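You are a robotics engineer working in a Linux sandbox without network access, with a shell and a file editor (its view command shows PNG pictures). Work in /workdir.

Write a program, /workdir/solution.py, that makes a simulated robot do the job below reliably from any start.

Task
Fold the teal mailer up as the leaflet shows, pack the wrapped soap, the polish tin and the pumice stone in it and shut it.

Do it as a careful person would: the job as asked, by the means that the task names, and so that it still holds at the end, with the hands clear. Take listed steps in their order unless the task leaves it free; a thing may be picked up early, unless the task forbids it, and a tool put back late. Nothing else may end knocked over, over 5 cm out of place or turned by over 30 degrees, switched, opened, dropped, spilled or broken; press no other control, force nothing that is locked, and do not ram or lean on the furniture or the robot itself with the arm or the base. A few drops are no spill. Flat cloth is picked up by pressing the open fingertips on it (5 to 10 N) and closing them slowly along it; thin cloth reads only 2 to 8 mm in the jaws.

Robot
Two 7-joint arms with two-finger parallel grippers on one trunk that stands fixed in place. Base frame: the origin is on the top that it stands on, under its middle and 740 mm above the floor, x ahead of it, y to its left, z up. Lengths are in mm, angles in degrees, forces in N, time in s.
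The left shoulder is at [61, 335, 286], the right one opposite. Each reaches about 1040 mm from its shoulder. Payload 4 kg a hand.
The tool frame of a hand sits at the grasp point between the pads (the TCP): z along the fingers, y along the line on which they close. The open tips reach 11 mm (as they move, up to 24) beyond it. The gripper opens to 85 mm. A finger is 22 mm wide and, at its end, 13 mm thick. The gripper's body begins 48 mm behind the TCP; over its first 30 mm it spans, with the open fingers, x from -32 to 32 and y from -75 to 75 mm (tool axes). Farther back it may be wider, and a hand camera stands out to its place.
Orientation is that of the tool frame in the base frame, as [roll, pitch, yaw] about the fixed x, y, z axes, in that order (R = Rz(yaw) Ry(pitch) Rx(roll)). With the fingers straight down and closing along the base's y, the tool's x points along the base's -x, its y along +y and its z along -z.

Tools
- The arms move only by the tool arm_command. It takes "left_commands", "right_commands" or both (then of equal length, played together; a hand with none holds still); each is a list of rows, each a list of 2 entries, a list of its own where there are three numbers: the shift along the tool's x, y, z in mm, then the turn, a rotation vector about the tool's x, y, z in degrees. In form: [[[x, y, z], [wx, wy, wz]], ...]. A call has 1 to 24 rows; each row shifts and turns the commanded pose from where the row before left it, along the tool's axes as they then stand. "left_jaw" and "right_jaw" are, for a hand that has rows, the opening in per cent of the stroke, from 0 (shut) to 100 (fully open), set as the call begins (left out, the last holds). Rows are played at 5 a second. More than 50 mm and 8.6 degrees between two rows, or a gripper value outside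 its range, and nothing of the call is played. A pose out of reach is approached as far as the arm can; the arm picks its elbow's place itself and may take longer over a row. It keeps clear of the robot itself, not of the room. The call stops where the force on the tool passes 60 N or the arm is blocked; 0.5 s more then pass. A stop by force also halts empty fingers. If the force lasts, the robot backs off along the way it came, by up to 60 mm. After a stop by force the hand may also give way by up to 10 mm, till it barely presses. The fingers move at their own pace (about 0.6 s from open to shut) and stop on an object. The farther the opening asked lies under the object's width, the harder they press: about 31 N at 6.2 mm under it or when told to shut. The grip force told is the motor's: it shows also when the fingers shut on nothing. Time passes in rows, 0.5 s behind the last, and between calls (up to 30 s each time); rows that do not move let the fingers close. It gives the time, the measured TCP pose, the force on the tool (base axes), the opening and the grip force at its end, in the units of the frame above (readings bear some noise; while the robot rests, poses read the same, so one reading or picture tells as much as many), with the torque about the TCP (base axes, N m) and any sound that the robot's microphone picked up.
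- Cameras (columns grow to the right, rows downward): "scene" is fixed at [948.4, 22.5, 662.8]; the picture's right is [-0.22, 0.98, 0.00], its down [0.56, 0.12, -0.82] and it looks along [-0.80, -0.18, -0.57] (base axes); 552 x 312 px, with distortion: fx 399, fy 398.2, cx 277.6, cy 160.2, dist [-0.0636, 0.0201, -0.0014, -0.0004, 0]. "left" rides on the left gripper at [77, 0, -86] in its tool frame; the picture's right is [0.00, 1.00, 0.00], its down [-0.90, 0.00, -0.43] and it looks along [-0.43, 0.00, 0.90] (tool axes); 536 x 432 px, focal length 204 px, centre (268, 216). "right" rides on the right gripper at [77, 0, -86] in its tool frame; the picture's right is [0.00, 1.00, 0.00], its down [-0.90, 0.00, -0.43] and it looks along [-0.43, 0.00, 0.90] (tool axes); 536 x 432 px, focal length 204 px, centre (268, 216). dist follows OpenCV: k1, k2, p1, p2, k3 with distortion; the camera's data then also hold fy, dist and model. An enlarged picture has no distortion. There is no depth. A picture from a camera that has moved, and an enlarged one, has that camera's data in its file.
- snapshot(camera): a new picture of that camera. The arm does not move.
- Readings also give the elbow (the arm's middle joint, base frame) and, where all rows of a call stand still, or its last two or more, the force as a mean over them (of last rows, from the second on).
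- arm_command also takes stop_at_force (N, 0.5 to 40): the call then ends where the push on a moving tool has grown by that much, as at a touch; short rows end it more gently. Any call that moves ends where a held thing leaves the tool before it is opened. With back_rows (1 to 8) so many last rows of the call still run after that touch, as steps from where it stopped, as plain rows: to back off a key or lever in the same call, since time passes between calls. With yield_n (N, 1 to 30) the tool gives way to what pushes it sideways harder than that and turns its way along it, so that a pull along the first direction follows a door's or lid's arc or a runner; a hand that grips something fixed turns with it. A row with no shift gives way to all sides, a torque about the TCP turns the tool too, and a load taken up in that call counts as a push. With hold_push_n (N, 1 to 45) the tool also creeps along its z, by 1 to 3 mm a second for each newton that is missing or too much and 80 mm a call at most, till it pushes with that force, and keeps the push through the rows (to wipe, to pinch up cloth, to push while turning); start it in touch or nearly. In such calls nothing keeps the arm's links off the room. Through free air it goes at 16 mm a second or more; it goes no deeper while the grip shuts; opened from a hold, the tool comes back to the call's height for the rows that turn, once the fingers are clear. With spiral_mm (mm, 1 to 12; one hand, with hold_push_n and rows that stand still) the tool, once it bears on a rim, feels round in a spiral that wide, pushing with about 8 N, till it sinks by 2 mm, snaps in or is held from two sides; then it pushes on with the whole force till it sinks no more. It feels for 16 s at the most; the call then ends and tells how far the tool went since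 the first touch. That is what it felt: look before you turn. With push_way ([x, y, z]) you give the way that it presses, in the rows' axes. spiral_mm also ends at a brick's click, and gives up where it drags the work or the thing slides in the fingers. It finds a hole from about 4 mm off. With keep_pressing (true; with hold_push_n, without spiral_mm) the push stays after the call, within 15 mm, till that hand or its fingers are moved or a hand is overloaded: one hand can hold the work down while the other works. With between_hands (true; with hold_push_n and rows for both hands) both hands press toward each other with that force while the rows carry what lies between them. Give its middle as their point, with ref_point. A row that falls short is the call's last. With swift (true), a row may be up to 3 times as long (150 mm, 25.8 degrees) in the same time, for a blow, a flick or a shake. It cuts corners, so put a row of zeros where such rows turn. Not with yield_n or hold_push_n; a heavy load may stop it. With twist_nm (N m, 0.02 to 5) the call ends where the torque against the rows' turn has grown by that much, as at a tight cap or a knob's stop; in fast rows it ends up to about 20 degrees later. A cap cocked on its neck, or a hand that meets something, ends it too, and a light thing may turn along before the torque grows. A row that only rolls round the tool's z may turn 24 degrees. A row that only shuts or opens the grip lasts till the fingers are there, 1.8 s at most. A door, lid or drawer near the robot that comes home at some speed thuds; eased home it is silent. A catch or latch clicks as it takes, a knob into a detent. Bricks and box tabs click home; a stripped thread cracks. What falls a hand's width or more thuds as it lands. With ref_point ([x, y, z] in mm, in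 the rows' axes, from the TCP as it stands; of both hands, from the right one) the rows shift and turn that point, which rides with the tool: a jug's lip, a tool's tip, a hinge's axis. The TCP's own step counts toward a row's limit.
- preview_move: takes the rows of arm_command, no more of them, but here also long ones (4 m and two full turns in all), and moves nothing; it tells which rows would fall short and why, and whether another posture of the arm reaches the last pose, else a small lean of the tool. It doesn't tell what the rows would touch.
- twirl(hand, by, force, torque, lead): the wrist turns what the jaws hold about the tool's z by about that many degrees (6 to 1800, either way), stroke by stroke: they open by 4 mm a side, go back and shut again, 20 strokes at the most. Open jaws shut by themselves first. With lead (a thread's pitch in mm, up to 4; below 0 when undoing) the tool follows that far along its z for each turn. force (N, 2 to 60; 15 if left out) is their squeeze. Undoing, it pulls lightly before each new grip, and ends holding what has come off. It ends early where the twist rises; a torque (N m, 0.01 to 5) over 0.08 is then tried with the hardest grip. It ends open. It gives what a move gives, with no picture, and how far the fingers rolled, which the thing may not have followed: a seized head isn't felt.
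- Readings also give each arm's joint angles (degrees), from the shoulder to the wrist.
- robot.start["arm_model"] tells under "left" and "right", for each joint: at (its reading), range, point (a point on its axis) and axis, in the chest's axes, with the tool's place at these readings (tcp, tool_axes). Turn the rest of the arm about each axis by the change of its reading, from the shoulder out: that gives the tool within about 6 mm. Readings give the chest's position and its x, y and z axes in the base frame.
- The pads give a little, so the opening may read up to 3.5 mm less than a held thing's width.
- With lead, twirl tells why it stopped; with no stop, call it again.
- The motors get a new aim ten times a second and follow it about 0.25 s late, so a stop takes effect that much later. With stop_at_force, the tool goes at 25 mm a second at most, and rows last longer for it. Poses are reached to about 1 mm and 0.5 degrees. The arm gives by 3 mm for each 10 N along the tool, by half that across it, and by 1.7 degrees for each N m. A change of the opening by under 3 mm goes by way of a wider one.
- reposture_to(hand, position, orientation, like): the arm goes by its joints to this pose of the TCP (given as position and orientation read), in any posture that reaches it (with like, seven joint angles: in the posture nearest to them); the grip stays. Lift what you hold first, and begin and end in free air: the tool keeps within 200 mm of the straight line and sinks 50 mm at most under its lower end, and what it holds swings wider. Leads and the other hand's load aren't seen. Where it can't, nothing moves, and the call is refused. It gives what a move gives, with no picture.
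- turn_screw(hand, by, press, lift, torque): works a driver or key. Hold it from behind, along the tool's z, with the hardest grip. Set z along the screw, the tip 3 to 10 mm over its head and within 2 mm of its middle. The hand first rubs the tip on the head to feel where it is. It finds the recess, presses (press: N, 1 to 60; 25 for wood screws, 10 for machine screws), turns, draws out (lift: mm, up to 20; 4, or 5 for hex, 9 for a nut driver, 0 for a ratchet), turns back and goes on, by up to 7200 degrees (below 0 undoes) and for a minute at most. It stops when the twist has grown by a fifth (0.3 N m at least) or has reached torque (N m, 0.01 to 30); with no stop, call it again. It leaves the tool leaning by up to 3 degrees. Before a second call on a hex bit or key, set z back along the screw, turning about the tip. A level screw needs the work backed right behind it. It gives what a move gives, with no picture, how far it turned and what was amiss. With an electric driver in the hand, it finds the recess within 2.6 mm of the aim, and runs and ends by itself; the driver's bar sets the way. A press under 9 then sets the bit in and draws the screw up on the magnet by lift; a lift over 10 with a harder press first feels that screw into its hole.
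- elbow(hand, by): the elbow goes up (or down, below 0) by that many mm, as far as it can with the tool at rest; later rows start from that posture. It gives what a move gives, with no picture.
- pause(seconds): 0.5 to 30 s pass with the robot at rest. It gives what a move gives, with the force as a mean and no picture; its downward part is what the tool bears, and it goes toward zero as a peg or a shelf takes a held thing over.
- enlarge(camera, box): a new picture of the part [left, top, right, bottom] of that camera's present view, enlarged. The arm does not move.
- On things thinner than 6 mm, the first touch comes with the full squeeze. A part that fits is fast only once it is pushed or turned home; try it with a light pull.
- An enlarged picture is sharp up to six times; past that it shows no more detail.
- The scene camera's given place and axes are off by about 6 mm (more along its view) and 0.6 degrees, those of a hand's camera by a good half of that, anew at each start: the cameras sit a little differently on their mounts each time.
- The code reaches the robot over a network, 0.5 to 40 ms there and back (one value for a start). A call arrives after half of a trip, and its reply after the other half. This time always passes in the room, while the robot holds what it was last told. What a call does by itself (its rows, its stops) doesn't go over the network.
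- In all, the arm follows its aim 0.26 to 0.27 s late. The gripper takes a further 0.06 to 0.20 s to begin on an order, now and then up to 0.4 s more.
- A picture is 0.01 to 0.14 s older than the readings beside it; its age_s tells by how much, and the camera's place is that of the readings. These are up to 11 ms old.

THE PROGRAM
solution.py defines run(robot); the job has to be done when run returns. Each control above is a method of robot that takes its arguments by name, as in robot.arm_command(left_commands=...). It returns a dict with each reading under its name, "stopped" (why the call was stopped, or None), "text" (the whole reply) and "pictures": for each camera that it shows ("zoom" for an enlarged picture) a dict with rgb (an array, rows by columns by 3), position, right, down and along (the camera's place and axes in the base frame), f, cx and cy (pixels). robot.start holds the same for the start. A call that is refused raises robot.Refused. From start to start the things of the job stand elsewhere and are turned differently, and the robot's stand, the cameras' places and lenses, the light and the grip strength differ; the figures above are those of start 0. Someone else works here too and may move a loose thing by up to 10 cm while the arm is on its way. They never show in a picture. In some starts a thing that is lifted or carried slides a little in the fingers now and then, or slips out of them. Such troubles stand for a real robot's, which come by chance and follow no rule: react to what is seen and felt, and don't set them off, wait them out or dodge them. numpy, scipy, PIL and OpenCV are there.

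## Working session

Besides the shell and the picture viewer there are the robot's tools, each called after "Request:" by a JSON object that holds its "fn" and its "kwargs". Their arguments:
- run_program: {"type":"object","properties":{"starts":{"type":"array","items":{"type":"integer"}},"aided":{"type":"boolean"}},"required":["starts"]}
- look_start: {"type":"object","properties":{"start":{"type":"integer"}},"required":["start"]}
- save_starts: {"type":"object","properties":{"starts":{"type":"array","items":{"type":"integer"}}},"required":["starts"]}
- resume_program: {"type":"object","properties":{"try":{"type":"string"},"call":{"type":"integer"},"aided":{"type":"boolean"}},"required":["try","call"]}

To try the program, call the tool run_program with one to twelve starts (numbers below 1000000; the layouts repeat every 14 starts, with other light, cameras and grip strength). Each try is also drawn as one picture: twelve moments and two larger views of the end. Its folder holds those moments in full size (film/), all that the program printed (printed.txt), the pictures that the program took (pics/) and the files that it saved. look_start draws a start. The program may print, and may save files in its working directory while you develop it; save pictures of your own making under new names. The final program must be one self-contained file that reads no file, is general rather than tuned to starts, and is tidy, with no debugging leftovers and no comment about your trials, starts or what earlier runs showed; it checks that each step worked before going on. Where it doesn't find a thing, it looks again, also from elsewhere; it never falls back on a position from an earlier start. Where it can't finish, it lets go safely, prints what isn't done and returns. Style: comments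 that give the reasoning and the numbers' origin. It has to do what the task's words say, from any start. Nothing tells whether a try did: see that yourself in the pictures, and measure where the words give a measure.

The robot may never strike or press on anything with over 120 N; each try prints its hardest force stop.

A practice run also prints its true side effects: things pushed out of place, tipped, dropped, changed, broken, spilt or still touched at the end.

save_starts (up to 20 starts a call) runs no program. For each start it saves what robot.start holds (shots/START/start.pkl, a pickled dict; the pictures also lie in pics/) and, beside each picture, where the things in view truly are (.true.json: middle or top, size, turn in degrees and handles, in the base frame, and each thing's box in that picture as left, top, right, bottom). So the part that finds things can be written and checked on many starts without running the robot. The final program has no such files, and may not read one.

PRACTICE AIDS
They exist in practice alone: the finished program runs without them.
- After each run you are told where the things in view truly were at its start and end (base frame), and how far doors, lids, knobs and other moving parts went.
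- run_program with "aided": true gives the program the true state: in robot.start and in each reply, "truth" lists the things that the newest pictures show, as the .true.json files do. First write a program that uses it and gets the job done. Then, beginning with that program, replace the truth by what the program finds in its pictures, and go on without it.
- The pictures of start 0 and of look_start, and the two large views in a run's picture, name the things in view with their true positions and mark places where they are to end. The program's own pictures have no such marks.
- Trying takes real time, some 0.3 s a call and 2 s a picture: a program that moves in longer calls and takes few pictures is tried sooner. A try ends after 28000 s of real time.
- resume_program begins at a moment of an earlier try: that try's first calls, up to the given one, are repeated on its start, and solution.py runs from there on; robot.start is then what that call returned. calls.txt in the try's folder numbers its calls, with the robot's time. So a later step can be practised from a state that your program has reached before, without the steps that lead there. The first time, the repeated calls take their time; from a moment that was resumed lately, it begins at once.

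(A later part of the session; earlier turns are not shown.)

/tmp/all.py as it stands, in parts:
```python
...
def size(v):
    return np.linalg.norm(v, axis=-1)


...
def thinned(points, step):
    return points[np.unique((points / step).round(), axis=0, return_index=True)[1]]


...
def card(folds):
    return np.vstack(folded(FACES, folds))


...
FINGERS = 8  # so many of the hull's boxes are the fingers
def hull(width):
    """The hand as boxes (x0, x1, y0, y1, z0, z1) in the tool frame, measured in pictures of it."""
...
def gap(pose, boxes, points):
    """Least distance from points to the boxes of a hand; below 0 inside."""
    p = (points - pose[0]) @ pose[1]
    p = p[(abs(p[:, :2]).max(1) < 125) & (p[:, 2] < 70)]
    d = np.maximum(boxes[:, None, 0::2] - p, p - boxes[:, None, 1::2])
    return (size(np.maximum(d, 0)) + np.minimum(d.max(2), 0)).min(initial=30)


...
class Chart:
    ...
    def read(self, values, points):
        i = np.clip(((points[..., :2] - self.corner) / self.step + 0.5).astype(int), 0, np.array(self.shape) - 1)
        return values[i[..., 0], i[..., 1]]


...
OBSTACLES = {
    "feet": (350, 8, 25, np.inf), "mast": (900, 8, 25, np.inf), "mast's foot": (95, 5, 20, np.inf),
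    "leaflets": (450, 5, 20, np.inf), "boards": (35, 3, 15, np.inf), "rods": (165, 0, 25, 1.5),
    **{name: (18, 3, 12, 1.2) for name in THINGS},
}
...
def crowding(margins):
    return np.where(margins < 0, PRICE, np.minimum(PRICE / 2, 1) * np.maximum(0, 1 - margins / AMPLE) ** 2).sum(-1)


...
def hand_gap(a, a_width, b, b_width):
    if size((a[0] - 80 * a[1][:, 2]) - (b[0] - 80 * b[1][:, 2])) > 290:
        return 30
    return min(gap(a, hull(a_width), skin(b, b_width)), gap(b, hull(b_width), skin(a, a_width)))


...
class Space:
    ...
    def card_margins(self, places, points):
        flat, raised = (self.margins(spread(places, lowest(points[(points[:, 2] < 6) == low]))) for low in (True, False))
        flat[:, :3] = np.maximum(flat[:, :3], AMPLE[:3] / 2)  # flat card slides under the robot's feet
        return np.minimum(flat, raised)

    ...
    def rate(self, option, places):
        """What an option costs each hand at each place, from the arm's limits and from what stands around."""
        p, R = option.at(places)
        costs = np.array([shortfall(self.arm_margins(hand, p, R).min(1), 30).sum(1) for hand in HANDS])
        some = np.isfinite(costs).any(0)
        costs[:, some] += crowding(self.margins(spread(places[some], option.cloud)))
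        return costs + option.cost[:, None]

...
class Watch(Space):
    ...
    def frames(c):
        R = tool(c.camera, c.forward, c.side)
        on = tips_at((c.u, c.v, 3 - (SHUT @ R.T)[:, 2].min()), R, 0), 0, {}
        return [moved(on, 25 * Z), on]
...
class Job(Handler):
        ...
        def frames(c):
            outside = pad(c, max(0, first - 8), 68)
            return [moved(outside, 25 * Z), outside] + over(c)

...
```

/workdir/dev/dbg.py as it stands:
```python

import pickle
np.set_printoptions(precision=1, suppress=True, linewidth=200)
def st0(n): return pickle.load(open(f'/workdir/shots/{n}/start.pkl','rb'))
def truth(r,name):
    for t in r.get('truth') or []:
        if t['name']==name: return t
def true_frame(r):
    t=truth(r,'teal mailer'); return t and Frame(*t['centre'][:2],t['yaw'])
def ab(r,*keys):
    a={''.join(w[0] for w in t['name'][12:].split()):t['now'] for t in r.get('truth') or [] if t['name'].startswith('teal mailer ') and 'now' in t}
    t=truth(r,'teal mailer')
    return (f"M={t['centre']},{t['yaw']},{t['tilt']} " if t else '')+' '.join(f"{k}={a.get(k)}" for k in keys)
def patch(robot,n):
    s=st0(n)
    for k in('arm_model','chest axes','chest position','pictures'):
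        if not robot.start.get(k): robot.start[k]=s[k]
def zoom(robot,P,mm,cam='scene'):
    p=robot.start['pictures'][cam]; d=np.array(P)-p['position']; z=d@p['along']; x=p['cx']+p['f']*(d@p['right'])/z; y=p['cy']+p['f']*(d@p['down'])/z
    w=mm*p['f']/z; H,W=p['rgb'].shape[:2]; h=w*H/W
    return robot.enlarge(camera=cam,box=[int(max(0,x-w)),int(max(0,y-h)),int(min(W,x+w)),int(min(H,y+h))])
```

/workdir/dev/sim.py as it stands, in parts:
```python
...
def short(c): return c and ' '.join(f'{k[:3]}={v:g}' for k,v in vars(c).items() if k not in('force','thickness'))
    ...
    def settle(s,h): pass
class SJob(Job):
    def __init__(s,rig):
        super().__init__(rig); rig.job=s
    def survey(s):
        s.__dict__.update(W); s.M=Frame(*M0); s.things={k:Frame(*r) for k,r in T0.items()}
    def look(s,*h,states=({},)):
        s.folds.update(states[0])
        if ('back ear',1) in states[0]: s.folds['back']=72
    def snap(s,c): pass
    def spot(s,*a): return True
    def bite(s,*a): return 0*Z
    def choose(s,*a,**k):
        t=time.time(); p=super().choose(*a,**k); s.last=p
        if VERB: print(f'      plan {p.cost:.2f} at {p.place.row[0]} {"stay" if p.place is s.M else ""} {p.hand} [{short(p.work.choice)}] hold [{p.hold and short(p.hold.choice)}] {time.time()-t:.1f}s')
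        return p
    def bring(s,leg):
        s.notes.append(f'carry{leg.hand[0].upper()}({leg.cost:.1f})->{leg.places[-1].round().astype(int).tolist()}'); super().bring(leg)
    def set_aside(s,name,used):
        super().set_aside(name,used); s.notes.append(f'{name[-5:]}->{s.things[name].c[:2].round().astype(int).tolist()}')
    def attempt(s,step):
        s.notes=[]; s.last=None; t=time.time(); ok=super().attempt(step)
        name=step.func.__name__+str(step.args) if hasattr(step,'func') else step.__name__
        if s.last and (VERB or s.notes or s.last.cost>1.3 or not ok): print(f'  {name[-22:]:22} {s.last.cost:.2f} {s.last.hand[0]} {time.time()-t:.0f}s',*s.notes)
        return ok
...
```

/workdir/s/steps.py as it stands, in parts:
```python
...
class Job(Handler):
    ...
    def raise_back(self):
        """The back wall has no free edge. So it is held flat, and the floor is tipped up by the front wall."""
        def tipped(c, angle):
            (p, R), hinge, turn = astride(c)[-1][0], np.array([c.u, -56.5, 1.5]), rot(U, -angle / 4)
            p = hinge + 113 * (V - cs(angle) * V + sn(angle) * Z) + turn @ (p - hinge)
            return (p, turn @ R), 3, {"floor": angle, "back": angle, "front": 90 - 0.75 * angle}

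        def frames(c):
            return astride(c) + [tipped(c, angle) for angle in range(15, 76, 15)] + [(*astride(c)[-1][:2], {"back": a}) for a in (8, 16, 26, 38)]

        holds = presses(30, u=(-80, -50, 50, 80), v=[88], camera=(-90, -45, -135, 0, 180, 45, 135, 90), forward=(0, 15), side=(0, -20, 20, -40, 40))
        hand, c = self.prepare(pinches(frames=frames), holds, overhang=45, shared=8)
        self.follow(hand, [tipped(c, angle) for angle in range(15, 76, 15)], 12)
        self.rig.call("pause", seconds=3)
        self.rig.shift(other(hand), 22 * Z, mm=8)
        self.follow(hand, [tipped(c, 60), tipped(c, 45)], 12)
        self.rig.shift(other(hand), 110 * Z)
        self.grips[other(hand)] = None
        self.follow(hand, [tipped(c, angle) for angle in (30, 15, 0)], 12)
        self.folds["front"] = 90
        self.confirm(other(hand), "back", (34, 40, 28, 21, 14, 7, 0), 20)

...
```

View /workdir/start0/pics/000_scene.png

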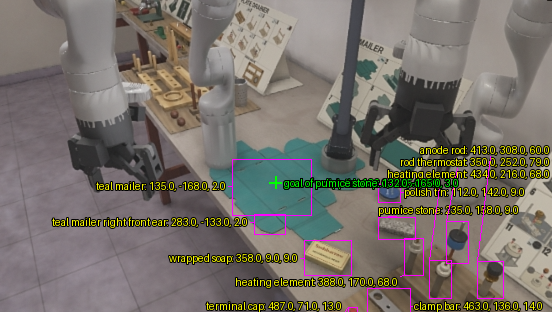

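```bash
cd /workdir; python3 - <<'E'
s=open('dev/sim.py').read()
s=s.replace("""        t=time.time(); p=super().choose(*a,**k); s.last=p
""","""        t=time.time()
        try: p=super().choose(*a,**k); s.last=p
        except Failed:
            if '-d' in sys.argv: diag(s,*a,**k); sys.exit()
            raise
        if '-D' in sys.argv and p.cost>2: diag(s,*a,**k)
""")
s=s.replace("class SJob(Job):","""def diag(s,works,holds,give=5,overhang=0,shared=None,**k):
    rest=card(s.folds); print('folds',s.folds)
    moved = [state[size(state - rest) > 4] for state in (card({**s.folds, **folds}) for _, _, folds in works[0].frames)]
    moving, held = thinned(np.vstack(moved), 6), thinned(np.vstack([rest, *moved[:shared]]), 6)
    places,_=s.places(); places=places[:1500]
    for o in works[:24]:
        print('W',short(o.choice),'gaps',np.array([gap(pose, hull(width)[FINGERS:], card({**s.folds, **folds})) for pose, width, folds in o.frames]).round(),'rate',s.rate(o,places).min(1).round(2),s.rate(o,s.M.row)[:,0].round(2))
    ok=[o for o in holds if gap(o.frames[-1][0], hull(o.frames[-1][1])[FINGERS:], held)>1.5]
    print('holds fitting',len(ok),'of',len(holds))
    res=[]
    for w in works[::max(1,len(works)//20)]:
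        for h in ok[::max(1,len(ok)//40)]:
            res.append((min(hand_gap(pose,width,*h.frames[-1][:2]) for pose,width,_ in w.frames[:shared]),short(w.choice),short(h.choice)))
    for r in sorted(res)[::-1][:8]: print(r)
    print('card',crowding(s.card_margins(places,np.vstack([rest,moving]))).min(), dict(zip(OBSTACLES,s.card_margins(s.M.row,moving)[0].round())))
class SJob(Job):""")
open('dev/sim.py','w').write(s)
E
export OMP_NUM_THREADS=1; timeout 550 python3 dev/sim.py 3 -v -d 2>&1 | tail -80
```

```text
== layout 3 [266. -64.  79.]
      plan 1.37 at [265.9 -64.1  78.8] stay right [u=-70 cam=180 sid=0 for=5] hold [u=45 v=25 cam=-45 for=0 sid=15] 4.1s
  fold_front             1.37 r 4s
folds {'front': 87}
W u=-70 v=-56.5 cam=0 for=0 sid=0 gaps [30. 22.  9.  9.  9.  9.  9.  9.  9.  9.  9.  9.] rate [0. 0.] [inf  0.]
W u=-70 v=-56.5 cam=0 for=0 sid=-15 gaps [30. 20.  7.  7.  7.  7.  7.  7.  7.  7.  7.  7.] rate [0.1 0.1] [inf inf]
W u=-70 v=-56.5 cam=0 for=0 sid=15 gaps [30. 20.  7.  7.  7.  7.  7.  7.  7.  7.  7.  7.] rate [0.1 0.1] [inf 0.1]
W u=-70 v=-56.5 cam=0 for=0 sid=-30 gaps [30. 19.  3.  4.  4.  4.  4.  4.  3.  3.  3.  3.] rate [1.3 0.3] [inf inf]
W u=-70 v=-56.5 cam=0 for=0 sid=30 gaps [30.  8.  2.  3.  3.  3.  3.  3.  2.  2.  2.  2.] rate [0.3 0.3] [0.3 0.3]
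W u=-70 v=-56.5 cam=180 for=0 sid=0 gaps [30. 22.  9.  9.  9.  9.  9.  9.  9.  9.  9.  9.] rate [0. 0.] [0.1 inf]
W u=-70 v=-56.5 cam=180 for=0 sid=-15 gaps [30. 20.  7.  7.  7.  7.  7.  7.  7.  7.  7.  7.] rate [0.1 0.1] [0.8 inf]
W u=-70 v=-56.5 cam=180 for=0 sid=15 gaps [30. 20.  7.  7.  7.  7.  7.  7.  7.  7.  7.  7.] rate [0.1 0.1] [0.1 inf]
W u=-70 v=-56.5 cam=180 for=0 sid=-30 gaps [30. 19.  3.  4.  4.  4.  4.  4.  3.  3.  3.  3.] rate [0.3 0.3] [inf inf]
W u=-70 v=-56.5 cam=180 for=0 sid=30 gaps [30. 18.  2.  3.  3.  3.  3.  3.  2.  2.  2.  2.] rate [0.3 0.6] [0.3 inf]
W u=-35 v=-56.5 cam=0 for=0 sid=0 gaps [30. 22.  9.  9.  9.  9.  9.  9.  9.  9.  9.  9.] rate [0. 0.] [inf  0.]
W u=-35 v=-56.5 cam=0 for=0 sid=-15 gaps [30. 20.  6.  7.  7.  7.  7.  7.  6.  6.  6.  6.] rate [0.1 0.1] [inf inf]
W u=-35 v=-56.5 cam=0 for=0 sid=15 gaps [30. 21.  6.  7.  7.  7.  7.  7.  6.  6.  6.  6.] rate [0.1 0.1] [inf 0.1]
W u=-35 v=-56.5 cam=0 for=0 sid=-30 gaps [30. 18.  1.  3.  3.  3.  3.  3.  1.  1.  1.  1.] rate [0.7 0.3] [inf inf]
W u=-35 v=-56.5 cam=0 for=0 sid=30 gaps [30.  8.  2.  4.  4.  4.  4.  4.  2.  2.  2.  2.] rate [0.3 0.3] [0.3 0.3]
W u=-35 v=-56.5 cam=180 for=0 sid=0 gaps [30. 22.  9.  9.  9.  9.  9.  9.  9.  9.  9.  9.] rate [0. 0.] [ 0. inf]
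W u=-35 v=-56.5 cam=180 for=0 sid=-15 gaps [30. 20.  6.  7.  7.  7.  7.  7.  6.  6.  6.  6.] rate [0.1 0.1] [0.5 inf]
W u=-35 v=-56.5 cam=180 for=0 sid=15 gaps [30. 21.  6.  7.  7.  7.  7.  7.  6.  6.  6.  6.] rate [0.1 0.1] [0.1 inf]
W u=-35 v=-56.5 cam=180 for=0 sid=-30 gaps [30. 18.  1.  3.  3.  3.  3.  3.  1.  1.  1.  1.] rate [0.3 0.3] [1.1 inf]
W u=-35 v=-56.5 cam=180 for=0 sid=30 gaps [30. 18.  2.  4.  4.  4.  4.  4.  2.  2.  2.  2.] rate [0.3 0.8] [0.3 inf]
W u=35 v=-56.5 cam=0 for=0 sid=0 gaps [30. 22.  9.  9.  9.  9.  9.  9.  9.  9.  9.  9.] rate [0. 0.] [inf  0.]
W u=35 v=-56.5 cam=0 for=0 sid=-15 gaps [30. 21.  6.  7.  7.  7.  7.  7.  6.  6.  6.  6.] rate [0.1 0.1] [inf 0.1]
W u=35 v=-56.5 cam=0 for=0 sid=15 gaps [30. 20.  6.  7.  7.  7.  7.  7.  6.  6.  6.  6.] rate [0.1 0.1] [inf 0.1]
W u=35 v=-56.5 cam=0 for=0 sid=-30 gaps [30. 18.  2.  4.  4.  4.  4.  4.  2.  2.  2.  2.] rate [0.4 0.3] [inf inf]
holds fitting 0 of 320
card 0.0 {'feet': np.float32(64.0), 'mast': np.float32(-33.0), "mast's foot": np.float32(-51.0), 'leaflets': np.float32(97.0), 'boards': np.float32(103.0), 'rods': np.float32(106.0), 'wrapped soap': np.float32(44.0), 'polish tin': np.float32(132.0), 'pumice stone': np.float32(50.0)}
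```

```bash
cd /workdir; ls src; wc -l src/*; cat src/steps.py | head -220
```

```text
geo.py
plan.py
rig.py
steps.py
  189 src/geo.py
  185 src/plan.py
  173 src/rig.py
  413 src/steps.py
  960 total


# ------------------------------------------------------------------ the steps
def arc(angle, radius, behind=1.5):
    """(outward, up) from a crease of a point on the outer face of a panel folded by that angle."""
    return radius * cs(angle) + behind * sn(angle), 1.5 + radius * sn(angle) - behind * cs(angle)


def grid(**choices):
    return [dict(zip(choices, values)) for values in itertools.product(*choices.values())]


class Folder(Space):
    def log(self, hand, tag, *keys):
        g = self.rig
        p, R = self.M.local(g.pose(hand))
        print(tag, hand[0], p + R[:, 2] * tip_z(g.width(hand)), "F", g.force(hand) @ self.M.R, "w", g.width(hand), ab(g.now, *keys))

    def see(self):
        self.M = true_frame(self.rig.now) or self.M

    def poses(self, frames):
        return [self.M.pose(frame[0]) for frame in frames]

    def run(self, hand, frames, mm=4, deg=3, keys=(), parts=1, **options):
        for part in np.array_split(np.arange(len(frames)), parts):
            self.rig.move({hand: self.poses([frames[i] for i in part])}, mm=mm, deg=deg, **options)
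            tag = frames[part[-1]][2]
            self.log(hand, str([round(a) for a in tag.values()] if isinstance(tag, dict) else tag), *keys)

    def come(self, option, lead=15):
        """Brings a hand to just before the first pose of an option."""
        poses = self.poses(option.frames)
        before = shifted(poses[0], Z * lead)
        self.travel(option.hand, before, option.frames[0][1], then=poses)

    # ---- holding
    def presses(self):
        return [Option(o["hand"], (o["forward"] + abs(o["side"]) + abs(o["u"]) + 2 * (o["v"] - 22)) / 100,
                       [(tips_at((o["u"], o["v"], 3), tool(o["camera"], o["forward"], o["side"]), 0), 0, {})], **{"u": o["u"], "o": o})
                for o in grid(hand=HANDS, u=(-70, -45, -20, 20, 45, 70), v=(22, 35), camera=(-90, -45, -135, 0, 180, 90),
                              forward=(0, 15, 30), side=(-30, -15, 0, 15, 30))]

    def press(self, hold, force=44):
        g, hand = self.rig, hold.hand
        self.come(hold, 20)
        pose = self.poses(hold.frames)[0]
        low = skin(pose, hull(0)[:FINGERS])[:, 2].min()
        g.move({hand: [shifted(pose, Z * (3 - low - 5))]}, mm=4)
        for _ in range(3):
            missing = force - g.force(hand)[2]
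            if missing > 4:
                g.shift(hand, -Z * min(missing, 30) * 0.33)
        self.log(hand, "press")

    def pinches(self, places=(-60, -30, 0, 30, 60)):
        return [Option(o["hand"], abs(o["side"]) / 100 + (0.3 if abs(o["u"]) < 20 else 0),
                       [(tips_at((o["u"], -56.5, 26 + 11 * abs(sn(o["side"]))), tool(o["camera"], 0, o["side"]), 3), 3, {"front": 90})], u=o["u"], o=o)
                for o in grid(hand=HANDS, u=places, camera=(0, 180), side=(-40, -30, -15, 0, 15, 30, 40))]

    def wall_pinches(self, s):
        return [Option(o["hand"], (o["forward"] - o["v"]) / 100,
                       [(tips_at((s * 100.3, o["v"], 26 + 11 * sn(o["forward"])), tool(-90, o["forward"]), 10), 10, {})], u=s * 100, o=o)
                for o in grid(hand=HANDS, v=(0, -20), forward=(0, 15))]

    def pinch(self, hold):
        g, hand = self.rig, hold.hand
        pose = self.poses(hold.frames)[0]
        self.travel(hand, shifted(pose, -pose[1][:, 2] * 55), 60, then=[pose])
        g.move({hand: [pose]}, mm=15)
        g.jaws(hand, 0, 4)
        self.log(hand, "pinch", "fw")

    def let_go(self, hand, width=30):
        g = self.rig
        g.jaws(hand, width, 2)
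        g.shift(hand, -g.aim[hand][1][:, 2] * 70, mm=20)

    def carry(self, hand, to):
        g = self.rig
        here = g.aim[hand]
        there = to.pose(self.M.local(here))
        g.move({hand: [shifted(here, 3 * Z), shifted(there, 3 * Z), there]}, mm=12, deg=3)
        self.M = to
        self.log(hand, "carried", "fw")

    # ---- lifting a flat panel
    def bite(self, hand, outside, inside, inward, force):
        """Presses a pad against the edge of a flat panel. Gives the shift that this took from `inside`."""
        g, way = self.rig, self.M.R @ inward
        g.move({hand: [self.M.pose(outside[0])] * 4}, mm=6)
        self.log(hand, "outside")
        up, off = np.clip((g.force(hand)[2] - 3) / 3, -1, 3), 1
        for _ in range(6):
            g.move({hand: [shifted(self.M.pose(inside[0]), way * off + Z * up)] * 4}, mm=4)
            felt = g.force(hand)
            missing = force + 0.7 * max(0, felt[2]) + felt @ way
            self.log(hand, f"bite {off:.1f} {up:.1f} {missing:.1f}")
            if missing < 1.5:
                return inward * off + Z * up
            off += min(3.5, 0.6 * missing)
            up += np.clip((felt[2] - 3) / 6, -0.5, 1)
        raise Failed("no edge was felt")

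    # ---- front wall
    def front_options(self):
        options = []
        for o in grid(hand=HANDS, u=(-70, -40, 40, 70), camera=(0, 180), side=(-15, 0, 15), forward=(5, 25)):
            def frame(angle, radius=None, o=o):
                out, up = arc(angle, radius or np.interp(angle, (0, 60, 120), (55, 46, 45)))
                R = tool(o["camera"], np.interp(angle, (30, 100), (5, o["forward"])), o["side"])
                up += 11 * abs(sn(o["side"])) - np.interp(angle, (0, 10), (1, 0))
                return pad_at((o["u"], -56.5 - out, up), R, 48, -V), 48, {"front": angle}
            frames = [frame(0, 68)] + [frame(a) for a in (0, 15, 30, 50, 70, 90, 110, 130, 145, 160)]
            options.append(Option(o["hand"], abs(o["side"]) / 30 + o["forward"] / 100, frames, u=o["u"], frame=frame, o=o))
        return options

    def fold_front(self):
        g = self.rig
        cost, work, hold = self.best_pair(self.front_options(), self.presses(), extra=lambda w, h: abs(w.u - h.u) / 150)
        print("front", round(cost, 2), work.o, hold.o)
        hand = work.hand
        self.make_way(hand, self.poses(hold.frames))
        self.press(hold)
        self.come(work)
        off = self.bite(hand, work.frames[0], work.frame(0, 54), V, 13)
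        self.run(hand, [(shifted(work.frame(a, 54)[0], off), 0, a) for a in (10, 20, 30, 38)], mm=2.2, keys=["fw"])
        self.run(hand, [work.frame(30, 62), work.frame(6, 64)], mm=8, keys=["fw"])
        self.run(hand, [work.frame(8)] + work.frames[2:], mm=5, parts=2, keys=["fw"])
        g.call("pause", seconds=9)
        self.log(hand, "held", "fw")
        self.run(hand, [work.frame(a) for a in (130, 100, 80)], mm=12, keys=["fw"])
        g.move({hand: [shifted(g.aim[hand], Z * 50)], hold.hand: [shifted(g.aim[hold.hand], Z * 30)]}, mm=15)
        self.folds["front"] = 86
        self.log(hand, "done", "fw")

    # ---- back wall
    def lifts(self):
        options = []
        for hold in self.pinches():
            for lean in (0.25,):
                p, R = hold.frames[0][0]
                hinge = np.array([p[0], -56.5, 1.5])
                frames = [((hinge + 113 * (V - cs(a) * V + sn(a) * Z) + rot(U, -lean * a) @ (p - hinge), rot(U, -lean * a) @ R), 3, {"front": 90})
                          for a in (0, 15, 30, 45, 60, 75)]
                options.append(Option(hold.hand, hold.cost + 0.7 - lean, frames, u=hold.u, o=(hold.o, lean)))
        return options

    def back_presses(self):
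        return [Option(o["hand"], (abs(o["side"]) + abs(o["forward"])) / 100,
                       [(tips_at((o["u"], 88, 3), tool(o["camera"], o["forward"], o["side"]), 0), 0, {})], u=o["u"], o=o)
                for o in grid(hand=HANDS, u=(-80, -50, 50, 80), camera=(-90, -45, -135, 0, 180, 45, 135, 90),
                              forward=(-15, 0, 15), side=(-40, -20, 0, 20, 40))]

    def crush_options(self):
        options = []
        for o in grid(hand=HANDS, s=(1, -1), camera=(0, 180), side=(0, 15, 30), forward=(0, 15)):
            R = tool(o["camera"], 0, o["s"] * o["side"])

            def hook(angle, behind=0, o=o):
                out, up = arc(angle, 156)
                Q = tool(o["camera"], o["forward"] * np.interp(angle, (40, 80), (1, 0)), o["s"] * o["side"])
                return pad_at((o["s"] * 116, 56.5 + out + behind, up - np.interp(angle, (30, 90), (22, 34))), Q, 60, V), 60, {"back": angle}

            def grip(angle, o=o, R=R):
                return (tips_at((o["s"] * 116, 56.5 + 61 * cs(angle), 61 * sn(angle) + 62), R, 3), 3,
                        {"back": angle, "lid": 90 - angle})
            frames = [hook(31, 18)] + [hook(a) for a in (33, 45, 60, 80)]
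            options.append(Option(o["hand"], (o["side"] + o["forward"]) / 100, frames + [grip(90), grip(115)], s=o["s"], grip=grip, o=o))
        return options

    # ---- ears and side walls
    def bear(self, hand, force):
        """Pushes a hand down till it bears on the bench with that force. Gives the way that it took."""
        g, way = self.rig, 0
        for _ in range(8):
            missing = force - g.force(hand)[2]
            if missing < 3:
                break
            g.shift(hand, -Z * min(missing, 30) * 0.28)
            way += min(missing, 30) * 0.28
        return way

    def ear_options(self, wall, s):
        name, options = (wall + " ear", s), []
        first, back = self.folds.get(name, 0), wall == "back"
        if back:
            choices = grid(hand=HANDS, turn=(0, 45, 90), side=(0, 15, 30), ahead=(15, 30, 40), last=(0, 15), forward=(10, 25))
        else:
            choices = grid(hand=HANDS, turn=(90, -90), side=(0, 15), ahead=(0,), last=(0, 15), forward=(0, -10))
        for o in choices:
            def frame(angle, o=o):
                camera = -np.interp(angle, (10, 100), (o["turn"], 90 if back else o["turn"]))
                R = tool(90 + s * (camera - 90), np.interp(angle, (30, 150), (o["ahead"], o["forward"])),
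                         s * np.interp(angle, (10, 90, 150), (o["side"], 0, o["last"])))
                radius = np.interp(angle, (10, 60, 150), (46 if back else 38, 37, 40))
                at = s * (100 + radius), 71 if back else -79
                tip = touching(name, {**self.folds, name: angle}, at, R, SHUT)
                return tips_at(tip + Z * max(0, 7 - (tip + SHUT @ R.T)[:, 2].min()), R, 0), 0, {name: max(angle, first)}
            frames = [frame(a) for a in np.linspace(first, 166, 10)]
            behind = shifted(frames[0][0], V * (12 if back else -12)), 0, {}
            options.append(Option(o["hand"], (o["side"] + o["ahead"] + o["last"] + abs(o["forward"])) / 150, [behind] + frames, frame=frame, o=o))
        return options

    def fold_ear(self, work, name, key):
        g, hand = self.rig, work.hand
        poses = self.poses(work.frames)
        outward = self.M.R @ U * name[1]
        before = shifted(poses[0], 32 * outward + 8 * Z)
        self.travel(hand, before, 0, then=poses)
        g.move({hand: poses[:1]}, mm=15)
        self.log(hand, "at", key, "bw")
        self.run(hand, work.frames[1:], mm=10, keys=[key, "fw", "bw"], parts=3)
        g.call("pause", seconds=2)
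        self.log(hand, "held", key)
        self.run(hand, [(shifted(work.frame(a)[0], Z * up), 0, a) for a, up in ((145, 0), (120, 6), (95, 16), (80, 50))], mm=16, deg=8, keys=[key, "bw"])
        self.folds[name] = 95

    def nudge_options(self, s):
        options = []
```

```bash
cd /workdir; grep -l "'side'" runs/*/printed.txt | head -30; grep -h -A12 -i "^lift\|^back\|^raise" runs/03*/printed.txt runs/04*/printed.txt | head -90
```

```text
runs/022_start3/printed.txt
runs/023_start3/printed.txt
runs/027_start3/printed.txt
runs/030_start3/printed.txt
runs/031_start3/printed.txt
runs/033_start3/printed.txt
runs/034_start3/printed.txt
runs/035_start3/printed.txt
runs/036_start3/printed.txt
runs/038_start3/printed.txt
runs/039_start3/printed.txt
runs/041_start3/printed.txt
runs/042_start3/printed.txt
runs/045_start3/printed.txt
runs/046_start3/printed.txt
runs/048_start3/printed.txt
runs/050_start3/printed.txt
runs/051_start3/printed.txt
back l [116.8  62.3 122.2] F [-1.2  0.6  0.6] w 3.1 M=[301.0, -63.0, 6.0],89.0,4 bw=77.6 l=7.6 rlw=-1.3
{'back': 90, 'lid': 0} l [116.7  57.  122.3] F [-0.7  2.1  1.7] w 3.1 M=[302.0, -63.0, 6.0],88.0,4 bw=81.0 l=4.9 rlw=-1.4
press -5.1 l [116.7  57.  117.2] F [0.5 2.7 1.4] w 3.1 M=[302.0, -63.0, 3.0],88.0,2 bw=83.8 l=4.4 rlw=-1.4
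press -10.3 l [116.8  56.8 114. ] F [0.2 2.1 5.3] w 3.1 M=[301.0, -63.0, 2.0],88.0,0 bw=85.7 l=4.3 rlw=-1.4
press -14.4 l [116.5  56.6 114. ] F [ 4.2  3.1 17.6] w 3.1 M=[301.0, -63.0, 2.0],88.0,0 bw=85.8 l=4.3 rlw=-1.3
100 l [116.4  44.2 113.8] F [ 3.5  2.7 18.6] w 3.1 M=[301.0, -63.0, 2.0],88.0,0 bw=97.0 l=-6.3 rlw=-1.3
110 l [116.2  33.9 111.4] F [ 1.4  1.7 18.2] w 3.1 M=[301.0, -63.0, 2.0],88.0,0 bw=106.5 l=-15.5 rlw=-1.4
120 l [115.5  22.9 106.5] F [ 0.9 -0.4 15.8] w 3.1 M=[301.0, -63.0, 2.0],88.0,0 bw=118.9 l=-28.6 rlw=-1.9
alone l [115.6  22.  105.6] F [ 0.3 -0.8 14.5] w 3.1 M=[301.0, -63.0, 2.0],88.0,0 fw=76.1 bw=120.1 l=-30.1 rlw=-2.3
130 l [115.3  13.2  99.3] F [ 0.3 -2.4 12.4] w 3.1 M=[301.0, -63.0, 2.0],88.0,0 bw=None l=-40.6 rlw=-2.3 rbe=-0.1
140 l [115.2   6.5  93.2] F [ 1.4 -0.5 17.6] w 3.1 M=[301.0, -63.0, 2.0],88.0,0 bw=None l=-48.6 rlw=-2.2 rbe=-3.7
146 l [114.8   3.6  90.3] F [ 2.9  1.7 20.7] w 3.1 M=[301.0, -63.0, 2.0],88.0,0 bw=None l=-51.4 rlw=-1.9 rbe=-9.6
150 l [114.8   1.6  87.8] F [ 2.4  2.1 23.2] w 3.1 M=[301.0, -63.0, 2.0],88.0,0 bw=None l=-54.5 rlw=-1.8 rbe=-17.3
```

```bash
cd /workdir; for r in 027 030 031 033; do echo == $r; cut -c1-260 runs/${r}_start3/printed.txt | head -30; done; grep -n "lifts()" -A22 dev/t1*.py | tail -50
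```

```text
== 027
front 1.35 {'hand': 'right', 'u': -70, 'camera': 180, 'side': 0, 'forward': 25} {'hand': 'left', 'u': 20, 'v': 22, 'camera': -90, 'forward': 0, 'side': 30}
press l [19.4 22.6  3.9] F [ 6.1  6.5 42.4] w 0.0 M=[266.0, -64.0, 2.0],79.0,0 
bite -2.0 7.6 r [-69.6 -92.8   1.9] F [-1.2 -5.2 -0.7] w 49.1 M=[267.0, -64.0, 2.0],79.0,0 
bite 1.0 4.1 r [-69.7 -92.3   2.3] F [-2.2 -8.8  0.4] w 50.2 M=[266.0, -64.0, 2.0],79.0,0 
bite 3.0 0.8 r [-69.7 -91.5   2.5] F [ -0.6 -12.    0. ] w 50.7 M=[266.0, -64.0, 2.0],79.0,0 
10 r [-69.9 -90.8  11.9] F [ -1.6 -10.5  -1.4] w 50.7 M=[266.0, -64.0, 2.0],79.0,0 fw=10.2
20 r [-70.1 -88.4  21.4] F [-1.4 -9.2 -2.5] w 49.8 M=[266.0, -64.0, 2.0],79.0,0 fw=19.5
30 r [-69.5 -84.1  31.6] F [-0.8 -7.5 -1.3] w 49.8 M=[266.0, -64.0, 2.0],79.0,0 fw=28.0
40 r [-69.5 -78.3  41. ] F [ 0.5 -8.5  1.9] w 49.8 M=[266.0, -64.0, 2.0],79.0,0 fw=36.7
{'front': 0} r [ -68.7 -102.2    3.3] F [-0.7 -1.6  2.1] w 48.4 M=[266.0, -64.0, 2.0],79.0,0 fw=7.8
{'front': 15} r [-69.  -86.9  17.2] F [ 0.9 -2.3  0. ] w 48.9 M=[266.0, -64.0, 2.0],79.0,0 fw=24.1
{'front': 50} r [-68.9 -69.   42.6] F [ 3.  -4.5 -0.1] w 49.3 M=[266.0, -65.0, 2.0],79.0,0 fw=51.3
{'front': 90} r [-69.4 -39.4  56.4] F [ 1.9 -4.5  1.9] w 49.3 M=[266.0, -65.0, 2.0],79.0,0 fw=83.5
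{'front': 130} r [-69.5 -11.8  48. ] F [ 0.8 -2.4  4.6] w 48.8 M=[266.0, -65.0, 2.0],79.0,0 fw=122.1
{'front': 172} r [-69.3  -5.9  26.8] F [ -4.1 -16.7  12.1] w 53.6 M=[266.0, -65.0, 2.0],79.0,0 fw=146.0
{'front': 85} r [-69.1 -39.1  52.6] F [ 0.4 -0.2  0.9] w 48.3 M=[266.0, -65.0, 2.0],78.0,0 fw=83.8
done r [-71.1 -39.7 101.1] F [-0.3 -0.5  0. ] w 48.3 M=[266.0, -64.0, 2.0],79.0,0 fw=76.9
== 030
front 1.35 {'hand': 'right', 'u': -70, 'camera': 180, 'side': 0, 'forward': 25} {'hand': 'left', 'u': 20, 'v': 22, 'camera': -90, 'forward': 0, 'side': 30}
press l [20.1 23.   3.9] F [ 4.4  5.8 41.3] w 0.1 M=[266.0, -64.0, 2.0],79.0,0 
bite -2.0 7.9 r [-70.1 -92.7   2.7] F [-1.2 -5.2 -1. ] w 49.7 M=[267.0, -64.0, 2.0],79.0,0 
bite 1.0 2.8 r [-69.9 -92.    2.8] F [ -2.  -10.4  -0.4] w 50.6 M=[266.0, -64.0, 2.0],79.0,0 
bite 2.4 2.2 r [-70.  -91.8   2.9] F [ -2.8 -10.9  -0.2] w 50.6 M=[266.0, -64.0, 2.0],79.0,0 
bite 3.5 0.5 r [-70.4 -91.2   3.2] F [ -1.  -12.6  -1.2] w 50.8 M=[266.0, -64.0, 2.0],79.0,0 
38 r [-70.5 -79.6  38.3] F [-2.2 -9.8  1.5] w 50.6 M=[266.0, -64.0, 2.0],78.0,0 fw=35.9
{'front': 6} r [-71.1 -95.8   8.2] F [-0.1  0.4 -0.4] w 48.5 M=[266.0, -64.0, 2.0],78.0,0 fw=12.8
{'front': 70} r [-69.5 -53.3  52.3] F [-0.  -4.7  1.2] w 49.4 M=[266.0, -64.0, 2.0],78.0,0 fw=67.4
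{'front': 160} r [-69.   -1.   33.9] F [-3.7 -9.6 10.8] w 51.3 M=[266.0, -64.0, 2.0],78.0,0 fw=144.9
held r [-69.    0.5  33.6] F [-2.3 -8.1  9.7] w 51.3 M=[266.0, -64.0, 2.0],78.0,0 fw=147.0
{'front': 80} r [-69.4 -43.5  54.9] F [0.7 0.3 0.1] w 48.2 M=[266.0, -64.0, 2.0],78.0,0 fw=87.3
done r [-68.9 -43.3 105.3] F [-0.2 -0.   0.1] w 48.2 M=[266.0, -64.0, 2.0],78.0,0 fw=87.2
0.91 ({'hand': 'right', 'u': -60, 'camera': 0, 'side': 0}, 0.25) {'hand': 'left', 'u': 50, 'camera': 90, 'forward': -15, 'side': 0}
pinch r [-61.2 -57.2  20.7] F [-0.7  0.1  1.2] w 2.7 M=[267.0, -64.0, 2.0],78.0,0 fw=89.7
carried r [-60.6 -56.4  20.6] F [-0.1 -0.   1.2] w 2.7 M=[345.0, -63.0, 2.0],90.0,0 fw=89.9
press l [50.5 86.6  5.1] F [ 5.3 -0.3 29. ] w 0.1 M=[345.0, -63.0, 2.0],90.0,0 
{'front': 90} r [-62.  -51.4  48.1] F [-4.1 -2.6 -1.5] w 3.4 M=[344.0, -63.0, 15.0],90.0,14 fw=79.9 bw=13.8 l=0.3
{'front': 90} r [-61.8 -39.3  75.7] F [-2.2 -1.1 -3.1] w 3.4 M=[338.0, -63.0, 29.0],90.0,29 fw=68.4 bw=28.8 l=0.5
{'front': 90} r [-61.6 -20.9  99.3] F [-4.  -1.2 -1.4] w 2.7 M=[329.0, -63.0, 41.0],90.0,44 fw=57.4 bw=43.4 l=0.6
{'front': 90} r [-61.3   4.5 117.5] F [-3.  -2.3 -1.8] w 3.0 M=[317.0, -63.0, 51.0],90.0,60 fw=45.7 bw=59.1 l=0.6
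B l [50.4 86.7  5.2] F [ 6.2  0.6 30.1] w 0.1 M=[317.0, -63.0, 51.0],90.0,60 
{'front': 90} r [-61.3 -38.8  78. ] F [-3.5 -0.2  0.5] w 2.7 M=[338.0, -63.0, 30.0],90.0,30 fw=67.0 bw=30.2 l=0.6
{'front': 90} r [-61.  -57.1  20.5] F [-2.  -2.4  1.9] w 2.7 M=[346.0, -63.0, 2.0],90.0,0 fw=90.0 bw=-0.0 l=0.6
B l [51.3 86.9 58.6] F [-0.5 -0.3  0.2] w 0.1 M=[345.0, -62.0, 2.0],90.0,0 fw=89.9 bw=8.8 l=-0.3
A r [-60.7 -56.2  21.2] F [0.6 0.  0.4] w 40.0 M=[344.0, -62.0, 11.0],90.0,9 fw=85.0 bw=9.6 l=-0.2
== 031
{'front': 90} r [-62.4 -20.   99. ] F [-0.1 -3.6 -0.9] w 2.9 M=[329.0, -64.0, 41.0],89.0,44 fw=57.9 bw=43.1 l=0.5
{'front': 90} r [-62.   32.1 128.3] F [-2.6 -2.6  0.1] w 3.0 M=[304.0, -64.0, 56.0],89.0,73 fw=36.0 bw=73.1 l=0.5
B l [50.5 86.9  5. ] F [ 6.6  1.7 29.7] w 0.0 M=[304.0, -64.0, 56.0],89.0,73 
A r [-60.8  32.4 128.4] F [ 1.1 -0.5 -0.9] w 3.0 M=[298.0, -62.0, 58.0],89.0,67 fw=42.1 bw=62.9 l=4.0
{'front': 90} r [-59.8 -19.6 101. ] F [ 0.5  0.3 -0.7] w 3.0 M=[327.0, -62.0, 43.0],90.0,43 fw=57.8 bw=41.2 l=1.9
{'front': 90} r [-61.6 -56.7  20. ] F [ 1.5 -0.3  2. ] w 3.0 M=[355.0, -63.0, 2.0],90.0,1 fw=91.4 bw=32.5 l=0.2
0.7899999999999999 {'hand': 'left', 's': 1, 'camera': 0, 'side': 15, 'forward': 15}
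{'back': 34} l [119.3 154.9  60.6] F [1.8 5.9 2.4] w 71.9 M=[359.0, -64.0, 2.0],89.0,0 bw=30.9 l=-0.2 rlw=-0.6
{'back': 46} l [118.9 136.2  82.5] F [4.5 9.4 6.9] w 73.2 M=[361.0, -64.0, 2.0],89.0,0 bw=40.6 l=-0.0 rlw=0.6
{'back': 66} l [115.9  88.6 109.9] F [-0.1  1.2  0. ] w 70.9 M=[355.0, -63.0, 2.0],89.0,2 bw=61.1 l=4.2 rlw=2.2
{'back': 86} l [115.9  44.5 126. ] F [0.1 1.3 1.7] w 71.2 M=[356.0, -63.0, 3.0],89.0,4 bw=73.0 l=6.2 rlw=2.9
grip l [115.6  59.2 123. ] F [ 0.1  2.  -0.1] w 2.6 M=[357.0, -63.0, 6.0],89.0,6 bw=78.2 l=5.8 rlw=-0.9
{'back': 118, 'lid': -28} l [118.1  30.9 114.8] F [3.1 5.3 2. ] w 3.2 M=[362.0, -62.0, 2.0],86.0,2 bw=97.3 l=-6.9 rlw=-3.3
alone l [115.4  26.9 117.7] F [-0.4  0.5  3.5] w 3.2 M=[378.0, -71.0, -1.0],83.0,10 fw=75.9 bw=75.3 l=4.7 rlw=-7.0
{'back': 130, 'lid': -40} l [114.7  17.7 113.6] F [ 0.7  2.  12.6] w 3.2 M=[387.0, -69.0, 4.0],86.0,1 bw=89.5 l=0.9 rlw=-3.5 rbe=0.5
{'back': 140, 'lid': -50} l [114.3   7.8 112.7] F [ 1.1  2.9 23.7] w 2.6 M=[387.0, -69.0, 5.0],86.0,2 bw=99.1 l=-8.6 rlw=-3.3 rbe=0.4
{'back': 146, 'lid': -56} l [114.4   1.1 109.5] F [ 1.6  0.1 27.4] w 2.6 M=[387.0, -69.0, 5.0],86.0,2 bw=106.1 l=-16.0 rlw=-3.6 rbe=-0.2
{'back': 150, 'lid': -60} l [113.8  -3.8 106.2] F [ 0.7 -3.  27.2] w 3.3 M=[387.0, -69.0, 5.0],86.0,2 bw=None l=-23.3 rlw=-4.0 rbe=-0.9
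held l [114.2  -4.8 105.3] F [ 1.1 -4.  24.3] w 3.3 M=[387.0, -69.0, 6.0],86.0,2 bw=None l=-25.4 rlw=-4.5
{'back': 90, 'lid': 0} l [116.6  56.4 122.4] F [ 0.2 -1.   0.5] w 3.0 M=[348.0, -65.0, 6.0],88.0,11 bw=81.9 l=-3.1 rlw=-2.5 rbe=-1.5
free l [120.8  58.6 235.4] F [ 0.  -0.8 -0.6] w 85.2 M=[367.0, -67.0, 2.0],81.0,0 fw=75.6 bw=60.5 l=-9.1 rlw=-0.9 rbe=-1.4
== 033
0.5346904510719521 {'hand': 'left', 'camera': 0, 'side': 15, 'forward': 0} {'hand': 'right', 'u': -70, 'camera': 180, 'side': 0}
pinch r [-69.7 -53.   25.1] F [ 1.   2.5 11.4] w 2.8 M=[291.0, -50.0, 2.0],85.0,0 fw=89.3
bear r [-79.5 -57.   25.1] F [ 0.5  3.  12.9] w 2.8 M=[291.0, -50.0, 2.0],85.0,0 fw=89.3
at l [121.3 -87.1  21.3] F [0.2 0.2 0.6] w 0.0 M=[292.0, -50.0, 2.0],85.0,0 rfe=-15.0
{('front ear', 1): np.float64(48.66666666666667)} l [133.8 -37.6  21.6] F [ 1.2  0.5 -0.3] w 0.0 M=[290.0, -51.0, 2.0],86.0,0 rfe=50.2 fw=89.3 bw=None
{('front ear', 1): np.float64(110.33333333333334)} l [ 98.5 -11.6  22. ] F [0.6 1.1 0.8] w 0.0 M=[292.0, -50.0, 2.0],85.0,0 rfe=110.6 fw=89.4 bw=74.6
{('front ear', 1): np.float64(172.0)} l [ 61.6 -36.2  20.9] F [4.5 3.9 1. ] w 0.0 M=[304.0, -47.0, 2.0],79.0,0 rfe=172.0 fw=89.5 bw=74.6
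held l [ 61.4 -36.6  20.9] F [3.8 3.1 0. ] w 0.0 M=[305.0, -47.0, 2.0],79.0,0 rfe=172.0
{('front ear', 1): 90} l [114.1 -11.6  60.8] F [-0.6 -0.2 -0.2] w 0.0 M=[295.0, -50.0, 2.0],85.0,0 rfe=98.3
1.6355255050332418 {'hand': 'left', 'camera': -90, 'side': 30, 'forward': 30} {'hand': 'right', 'u': -70, 'camera': 180, 'side': 0}
at l [124.4  94.9  24.1] F [16.8 -8.1 18.4] w 0.0 M=[293.0, -52.0, 4.0],86.0,2 rbe=-11.5
{('back ear', 1): np.float64(47.333333333333336)} l [130.7  49.2  22.9] F [-0.4  0.7 -0.6] w 0.0 M=[295.0, -51.0, 2.0],85.0,0 rbe=-6.3 fw=90.3 bw=None
{('back ear', 1): np.float64(109.66666666666667)} l [99.1 26.9 25. ] F [-0.2 -0.3  0.7] w 0.0 M=[296.0, -51.0, 2.0],85.0,0 rbe=-6.4 fw=90.4 bw=48.1
{('back ear', 1): np.float64(172.0)} l [55.6 43.  23.3] F [-0.1 -0.5 -0.1] w 0.0 M=[296.0, -51.0, 2.0],85.0,0 rbe=-6.7 fw=90.4 bw=48.3
held l [55.7 43.  23.4] F [-0.1 -0.2  0.9] w 0.0 M=[295.0, -51.0, 2.0],85.0,0 rbe=-7.3
{('back ear', 1): 90} l [107.7  33.4  65.7] F [-1.   0.4  0.5] w 0.0 M=[295.0, -51.0, 2.0],85.0,0 rbe=-7.5
end l [107.6  33.5  65.4] F [ 0.4 -0.5  0.4] w 0.0 M=[295.0, -51.0, 2.0],85.0,0 rfe=98.2 rbe=-7.5 fw=90.6 bw=48.8
Traceback (most recent call last):
  File "solution.py", line 767, in run
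    g.call('pause',seconds=3); f.log(w.hand,'end','rfe','rbe','fw','bw'); zoom(robot,f.M.out((60,0,30)),160)
                                                                          ~~~~^^^^^^^^^^^^^^^^^^^^^^^^^^^^^^
  File "solution.py", line 547, in zoom
    p=robot.start['pictures'][cam]; d=np.array(P)-p['position']; z=d@p['along']; x=p['cx']+p['f']*(d@p['right'])/z; y=p['cy']+p['f']*(d@p['down'])/z
      ~~~~~~~~~~~~~~~~~~~~~~~^^^^^
KeyError: 'scene'
```

```bash
cd /workdir; sed -i 's/camera=(-90, -45, -135, 0, 180, 45, 135, 90), forward=(0, 15), side=(0, -20, 20, -40, 40))/camera=range(-135, 181, 45), forward=(-8, -16), side=(0, -20, 20, -40, 40))/' s/steps.py; export OMP_NUM_THREADS=1; timeout 550 python3 dev/sim.py 3 -v -d 2>&1 | tail -80
```

```text
== layout 3 [266. -64.  79.]
      plan 1.37 at [265.9 -64.1  78.8] stay right [u=-70 cam=180 sid=0 for=5] hold [u=45 v=25 cam=-45 for=0 sid=15] 6.8s
  fold_front             1.37 r 7s
      plan 1.54 at [ 321.9 -144.    90. ]  right [u=-70 v=-56.5 cam=0 for=0 sid=15] hold [u=50 v=88 cam=90 for=-8 sid=20] 10.0s
      plan 0.74 at [ 321.9 -144.    90. ] stay right [u=-70 v=-56.5 cam=0 for=0 sid=15] hold [u=50 v=88 cam=90 for=-8 sid=20] 3.6s
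  raise_back             0.74 r 14s carryR(0.2)->[322, -144, 90]
      plan 1.34 at [ 321.9 -144.    90. ] stay left [s=1 cam=180 sid=15 for=15] hold [u=-70 v=-56.5 cam=0 for=0 sid=15] 2.8s
  fold_back              1.34 l 3s
      plan 0.76 at [ 282.9 -144.    90. ]  left [las=15 tur=90 sid=0 ahe=0 for=0] hold [u=-70 v=-56.5 cam=180 for=0 sid=0] 1.7s
      plan 0.10 at [ 282.9 -144.    90. ] stay left [las=15 tur=90 sid=0 ahe=0 for=0] hold [u=-70 v=-56.5 cam=180 for=0 sid=0] 0.8s
  fold_ear('front', 1)   0.10 l 3s carryR(0.0)->[283, -144, 90]
      plan 1.22 at [ 282.9 -144.    90. ] stay left [las=15 tur=45 sid=30 ahe=40 for=10] hold [u=-70 v=-56.5 cam=180 for=0 sid=0] 10.7s
  fold_ear('back', 1)    1.22 l 13s
      plan 0.13 at [ 282.9 -144.    90. ] stay left [tur=0 sid=0 for=10] hold [u=-70 v=-56.5 cam=180 for=0 sid=0] 0.3s
  right_back_wall(1,)    0.13 l 0s
      plan 0.55 at [ 282.9 -144.    90. ] stay left [for=15 sid=15] hold [u=-70 v=-56.5 cam=180 for=0 sid=-15] 0.8s
  roll(1,)               0.55 l 1s
      plan 0.88 at [256.9 -48.  105. ]  right [las=15 tur=90 sid=0 ahe=0 for=0] hold [u=100.3 v=0 cam=-90 for=0 sid=0] 8.3s
      plan 0.10 at [256.9 -48.  105. ] stay right [las=15 tur=90 sid=0 ahe=0 for=0] hold [u=100.3 v=0 cam=-90 for=0 sid=0] 0.6s
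  fold_ear('front', -1)  0.10 r 9s carryL(0.0)->[257, -48, 105]
      plan 1.21 at [256.9 -48.  105. ] stay right [las=15 tur=90 sid=30 ahe=40 for=10] hold [u=100.3 v=0 cam=-90 for=0 sid=0] 9.8s
  fold_ear('back', -1)   1.21 r 12s
      plan 0.15 at [256.9 -48.  105. ] stay right [for=15 sid=15] hold [u=100.3 v=0 cam=-90 for=0 sid=0] 0.6s
  roll(-1,)              0.15 r 1s
      plan 0.42 at [256.9 -48.  105. ] stay right [pit=0 tur=-90] hold [None] 0.1s
  ack('wrapped soap', 1) 0.42 r 0s
      plan 0.41 at [256.9 -48.  105. ] stay right [pit=0 tur=-90] hold [None] 0.1s
  pack('polish tin', -1) 0.41 r 1s h tin->[278, 254]
      plan 0.00 at [256.9 -48.  105. ] stay right [pit=0 tur=-90] hold [None] 0.1s
  ack('pumice stone', 0) 0.00 r 0s
      plan 1.47 at [256.9 -48.   75. ]  left [lea=8] hold [u=-100.3 v=0 cam=-90 for=15 sid=0] 4.7s
      plan 0.79 at [256.9 -48.   75. ] stay left [lea=8] hold [u=-100.3 v=0 cam=-90 for=15 sid=0] 0.7s
  fold_wing(1,)          0.79 l 6s carryR(0.2)->[257, -48, 75]
      plan 1.54 at [282.9  24.   90. ]  right [lea=8] hold [u=35 v=-56.5 cam=0 for=0 sid=15] 4.0s
      plan 1.04 at [282.9  24.   90. ] stay right [lea=8] hold [u=35 v=-56.5 cam=0 for=0 sid=15] 1.0s
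  fold_wing(-1,)         1.04 r 5s carryR(0.1)->[283, 24, 90]
      plan 0.60 at [282.9  24.   90. ] stay right [u=-30 cam=0 sid=-15] hold [u=35 v=-56.5 cam=0 for=0 sid=15] 1.2s
  fold_tuck              0.60 r 1s
      plan 0.55 at [282.9  24.   90. ] stay left [u=30 cam=180 sid=0] hold [s=-1 for=15] 0.8s
  shut                   0.55 l 1s
  cpu 78 robot 457
```

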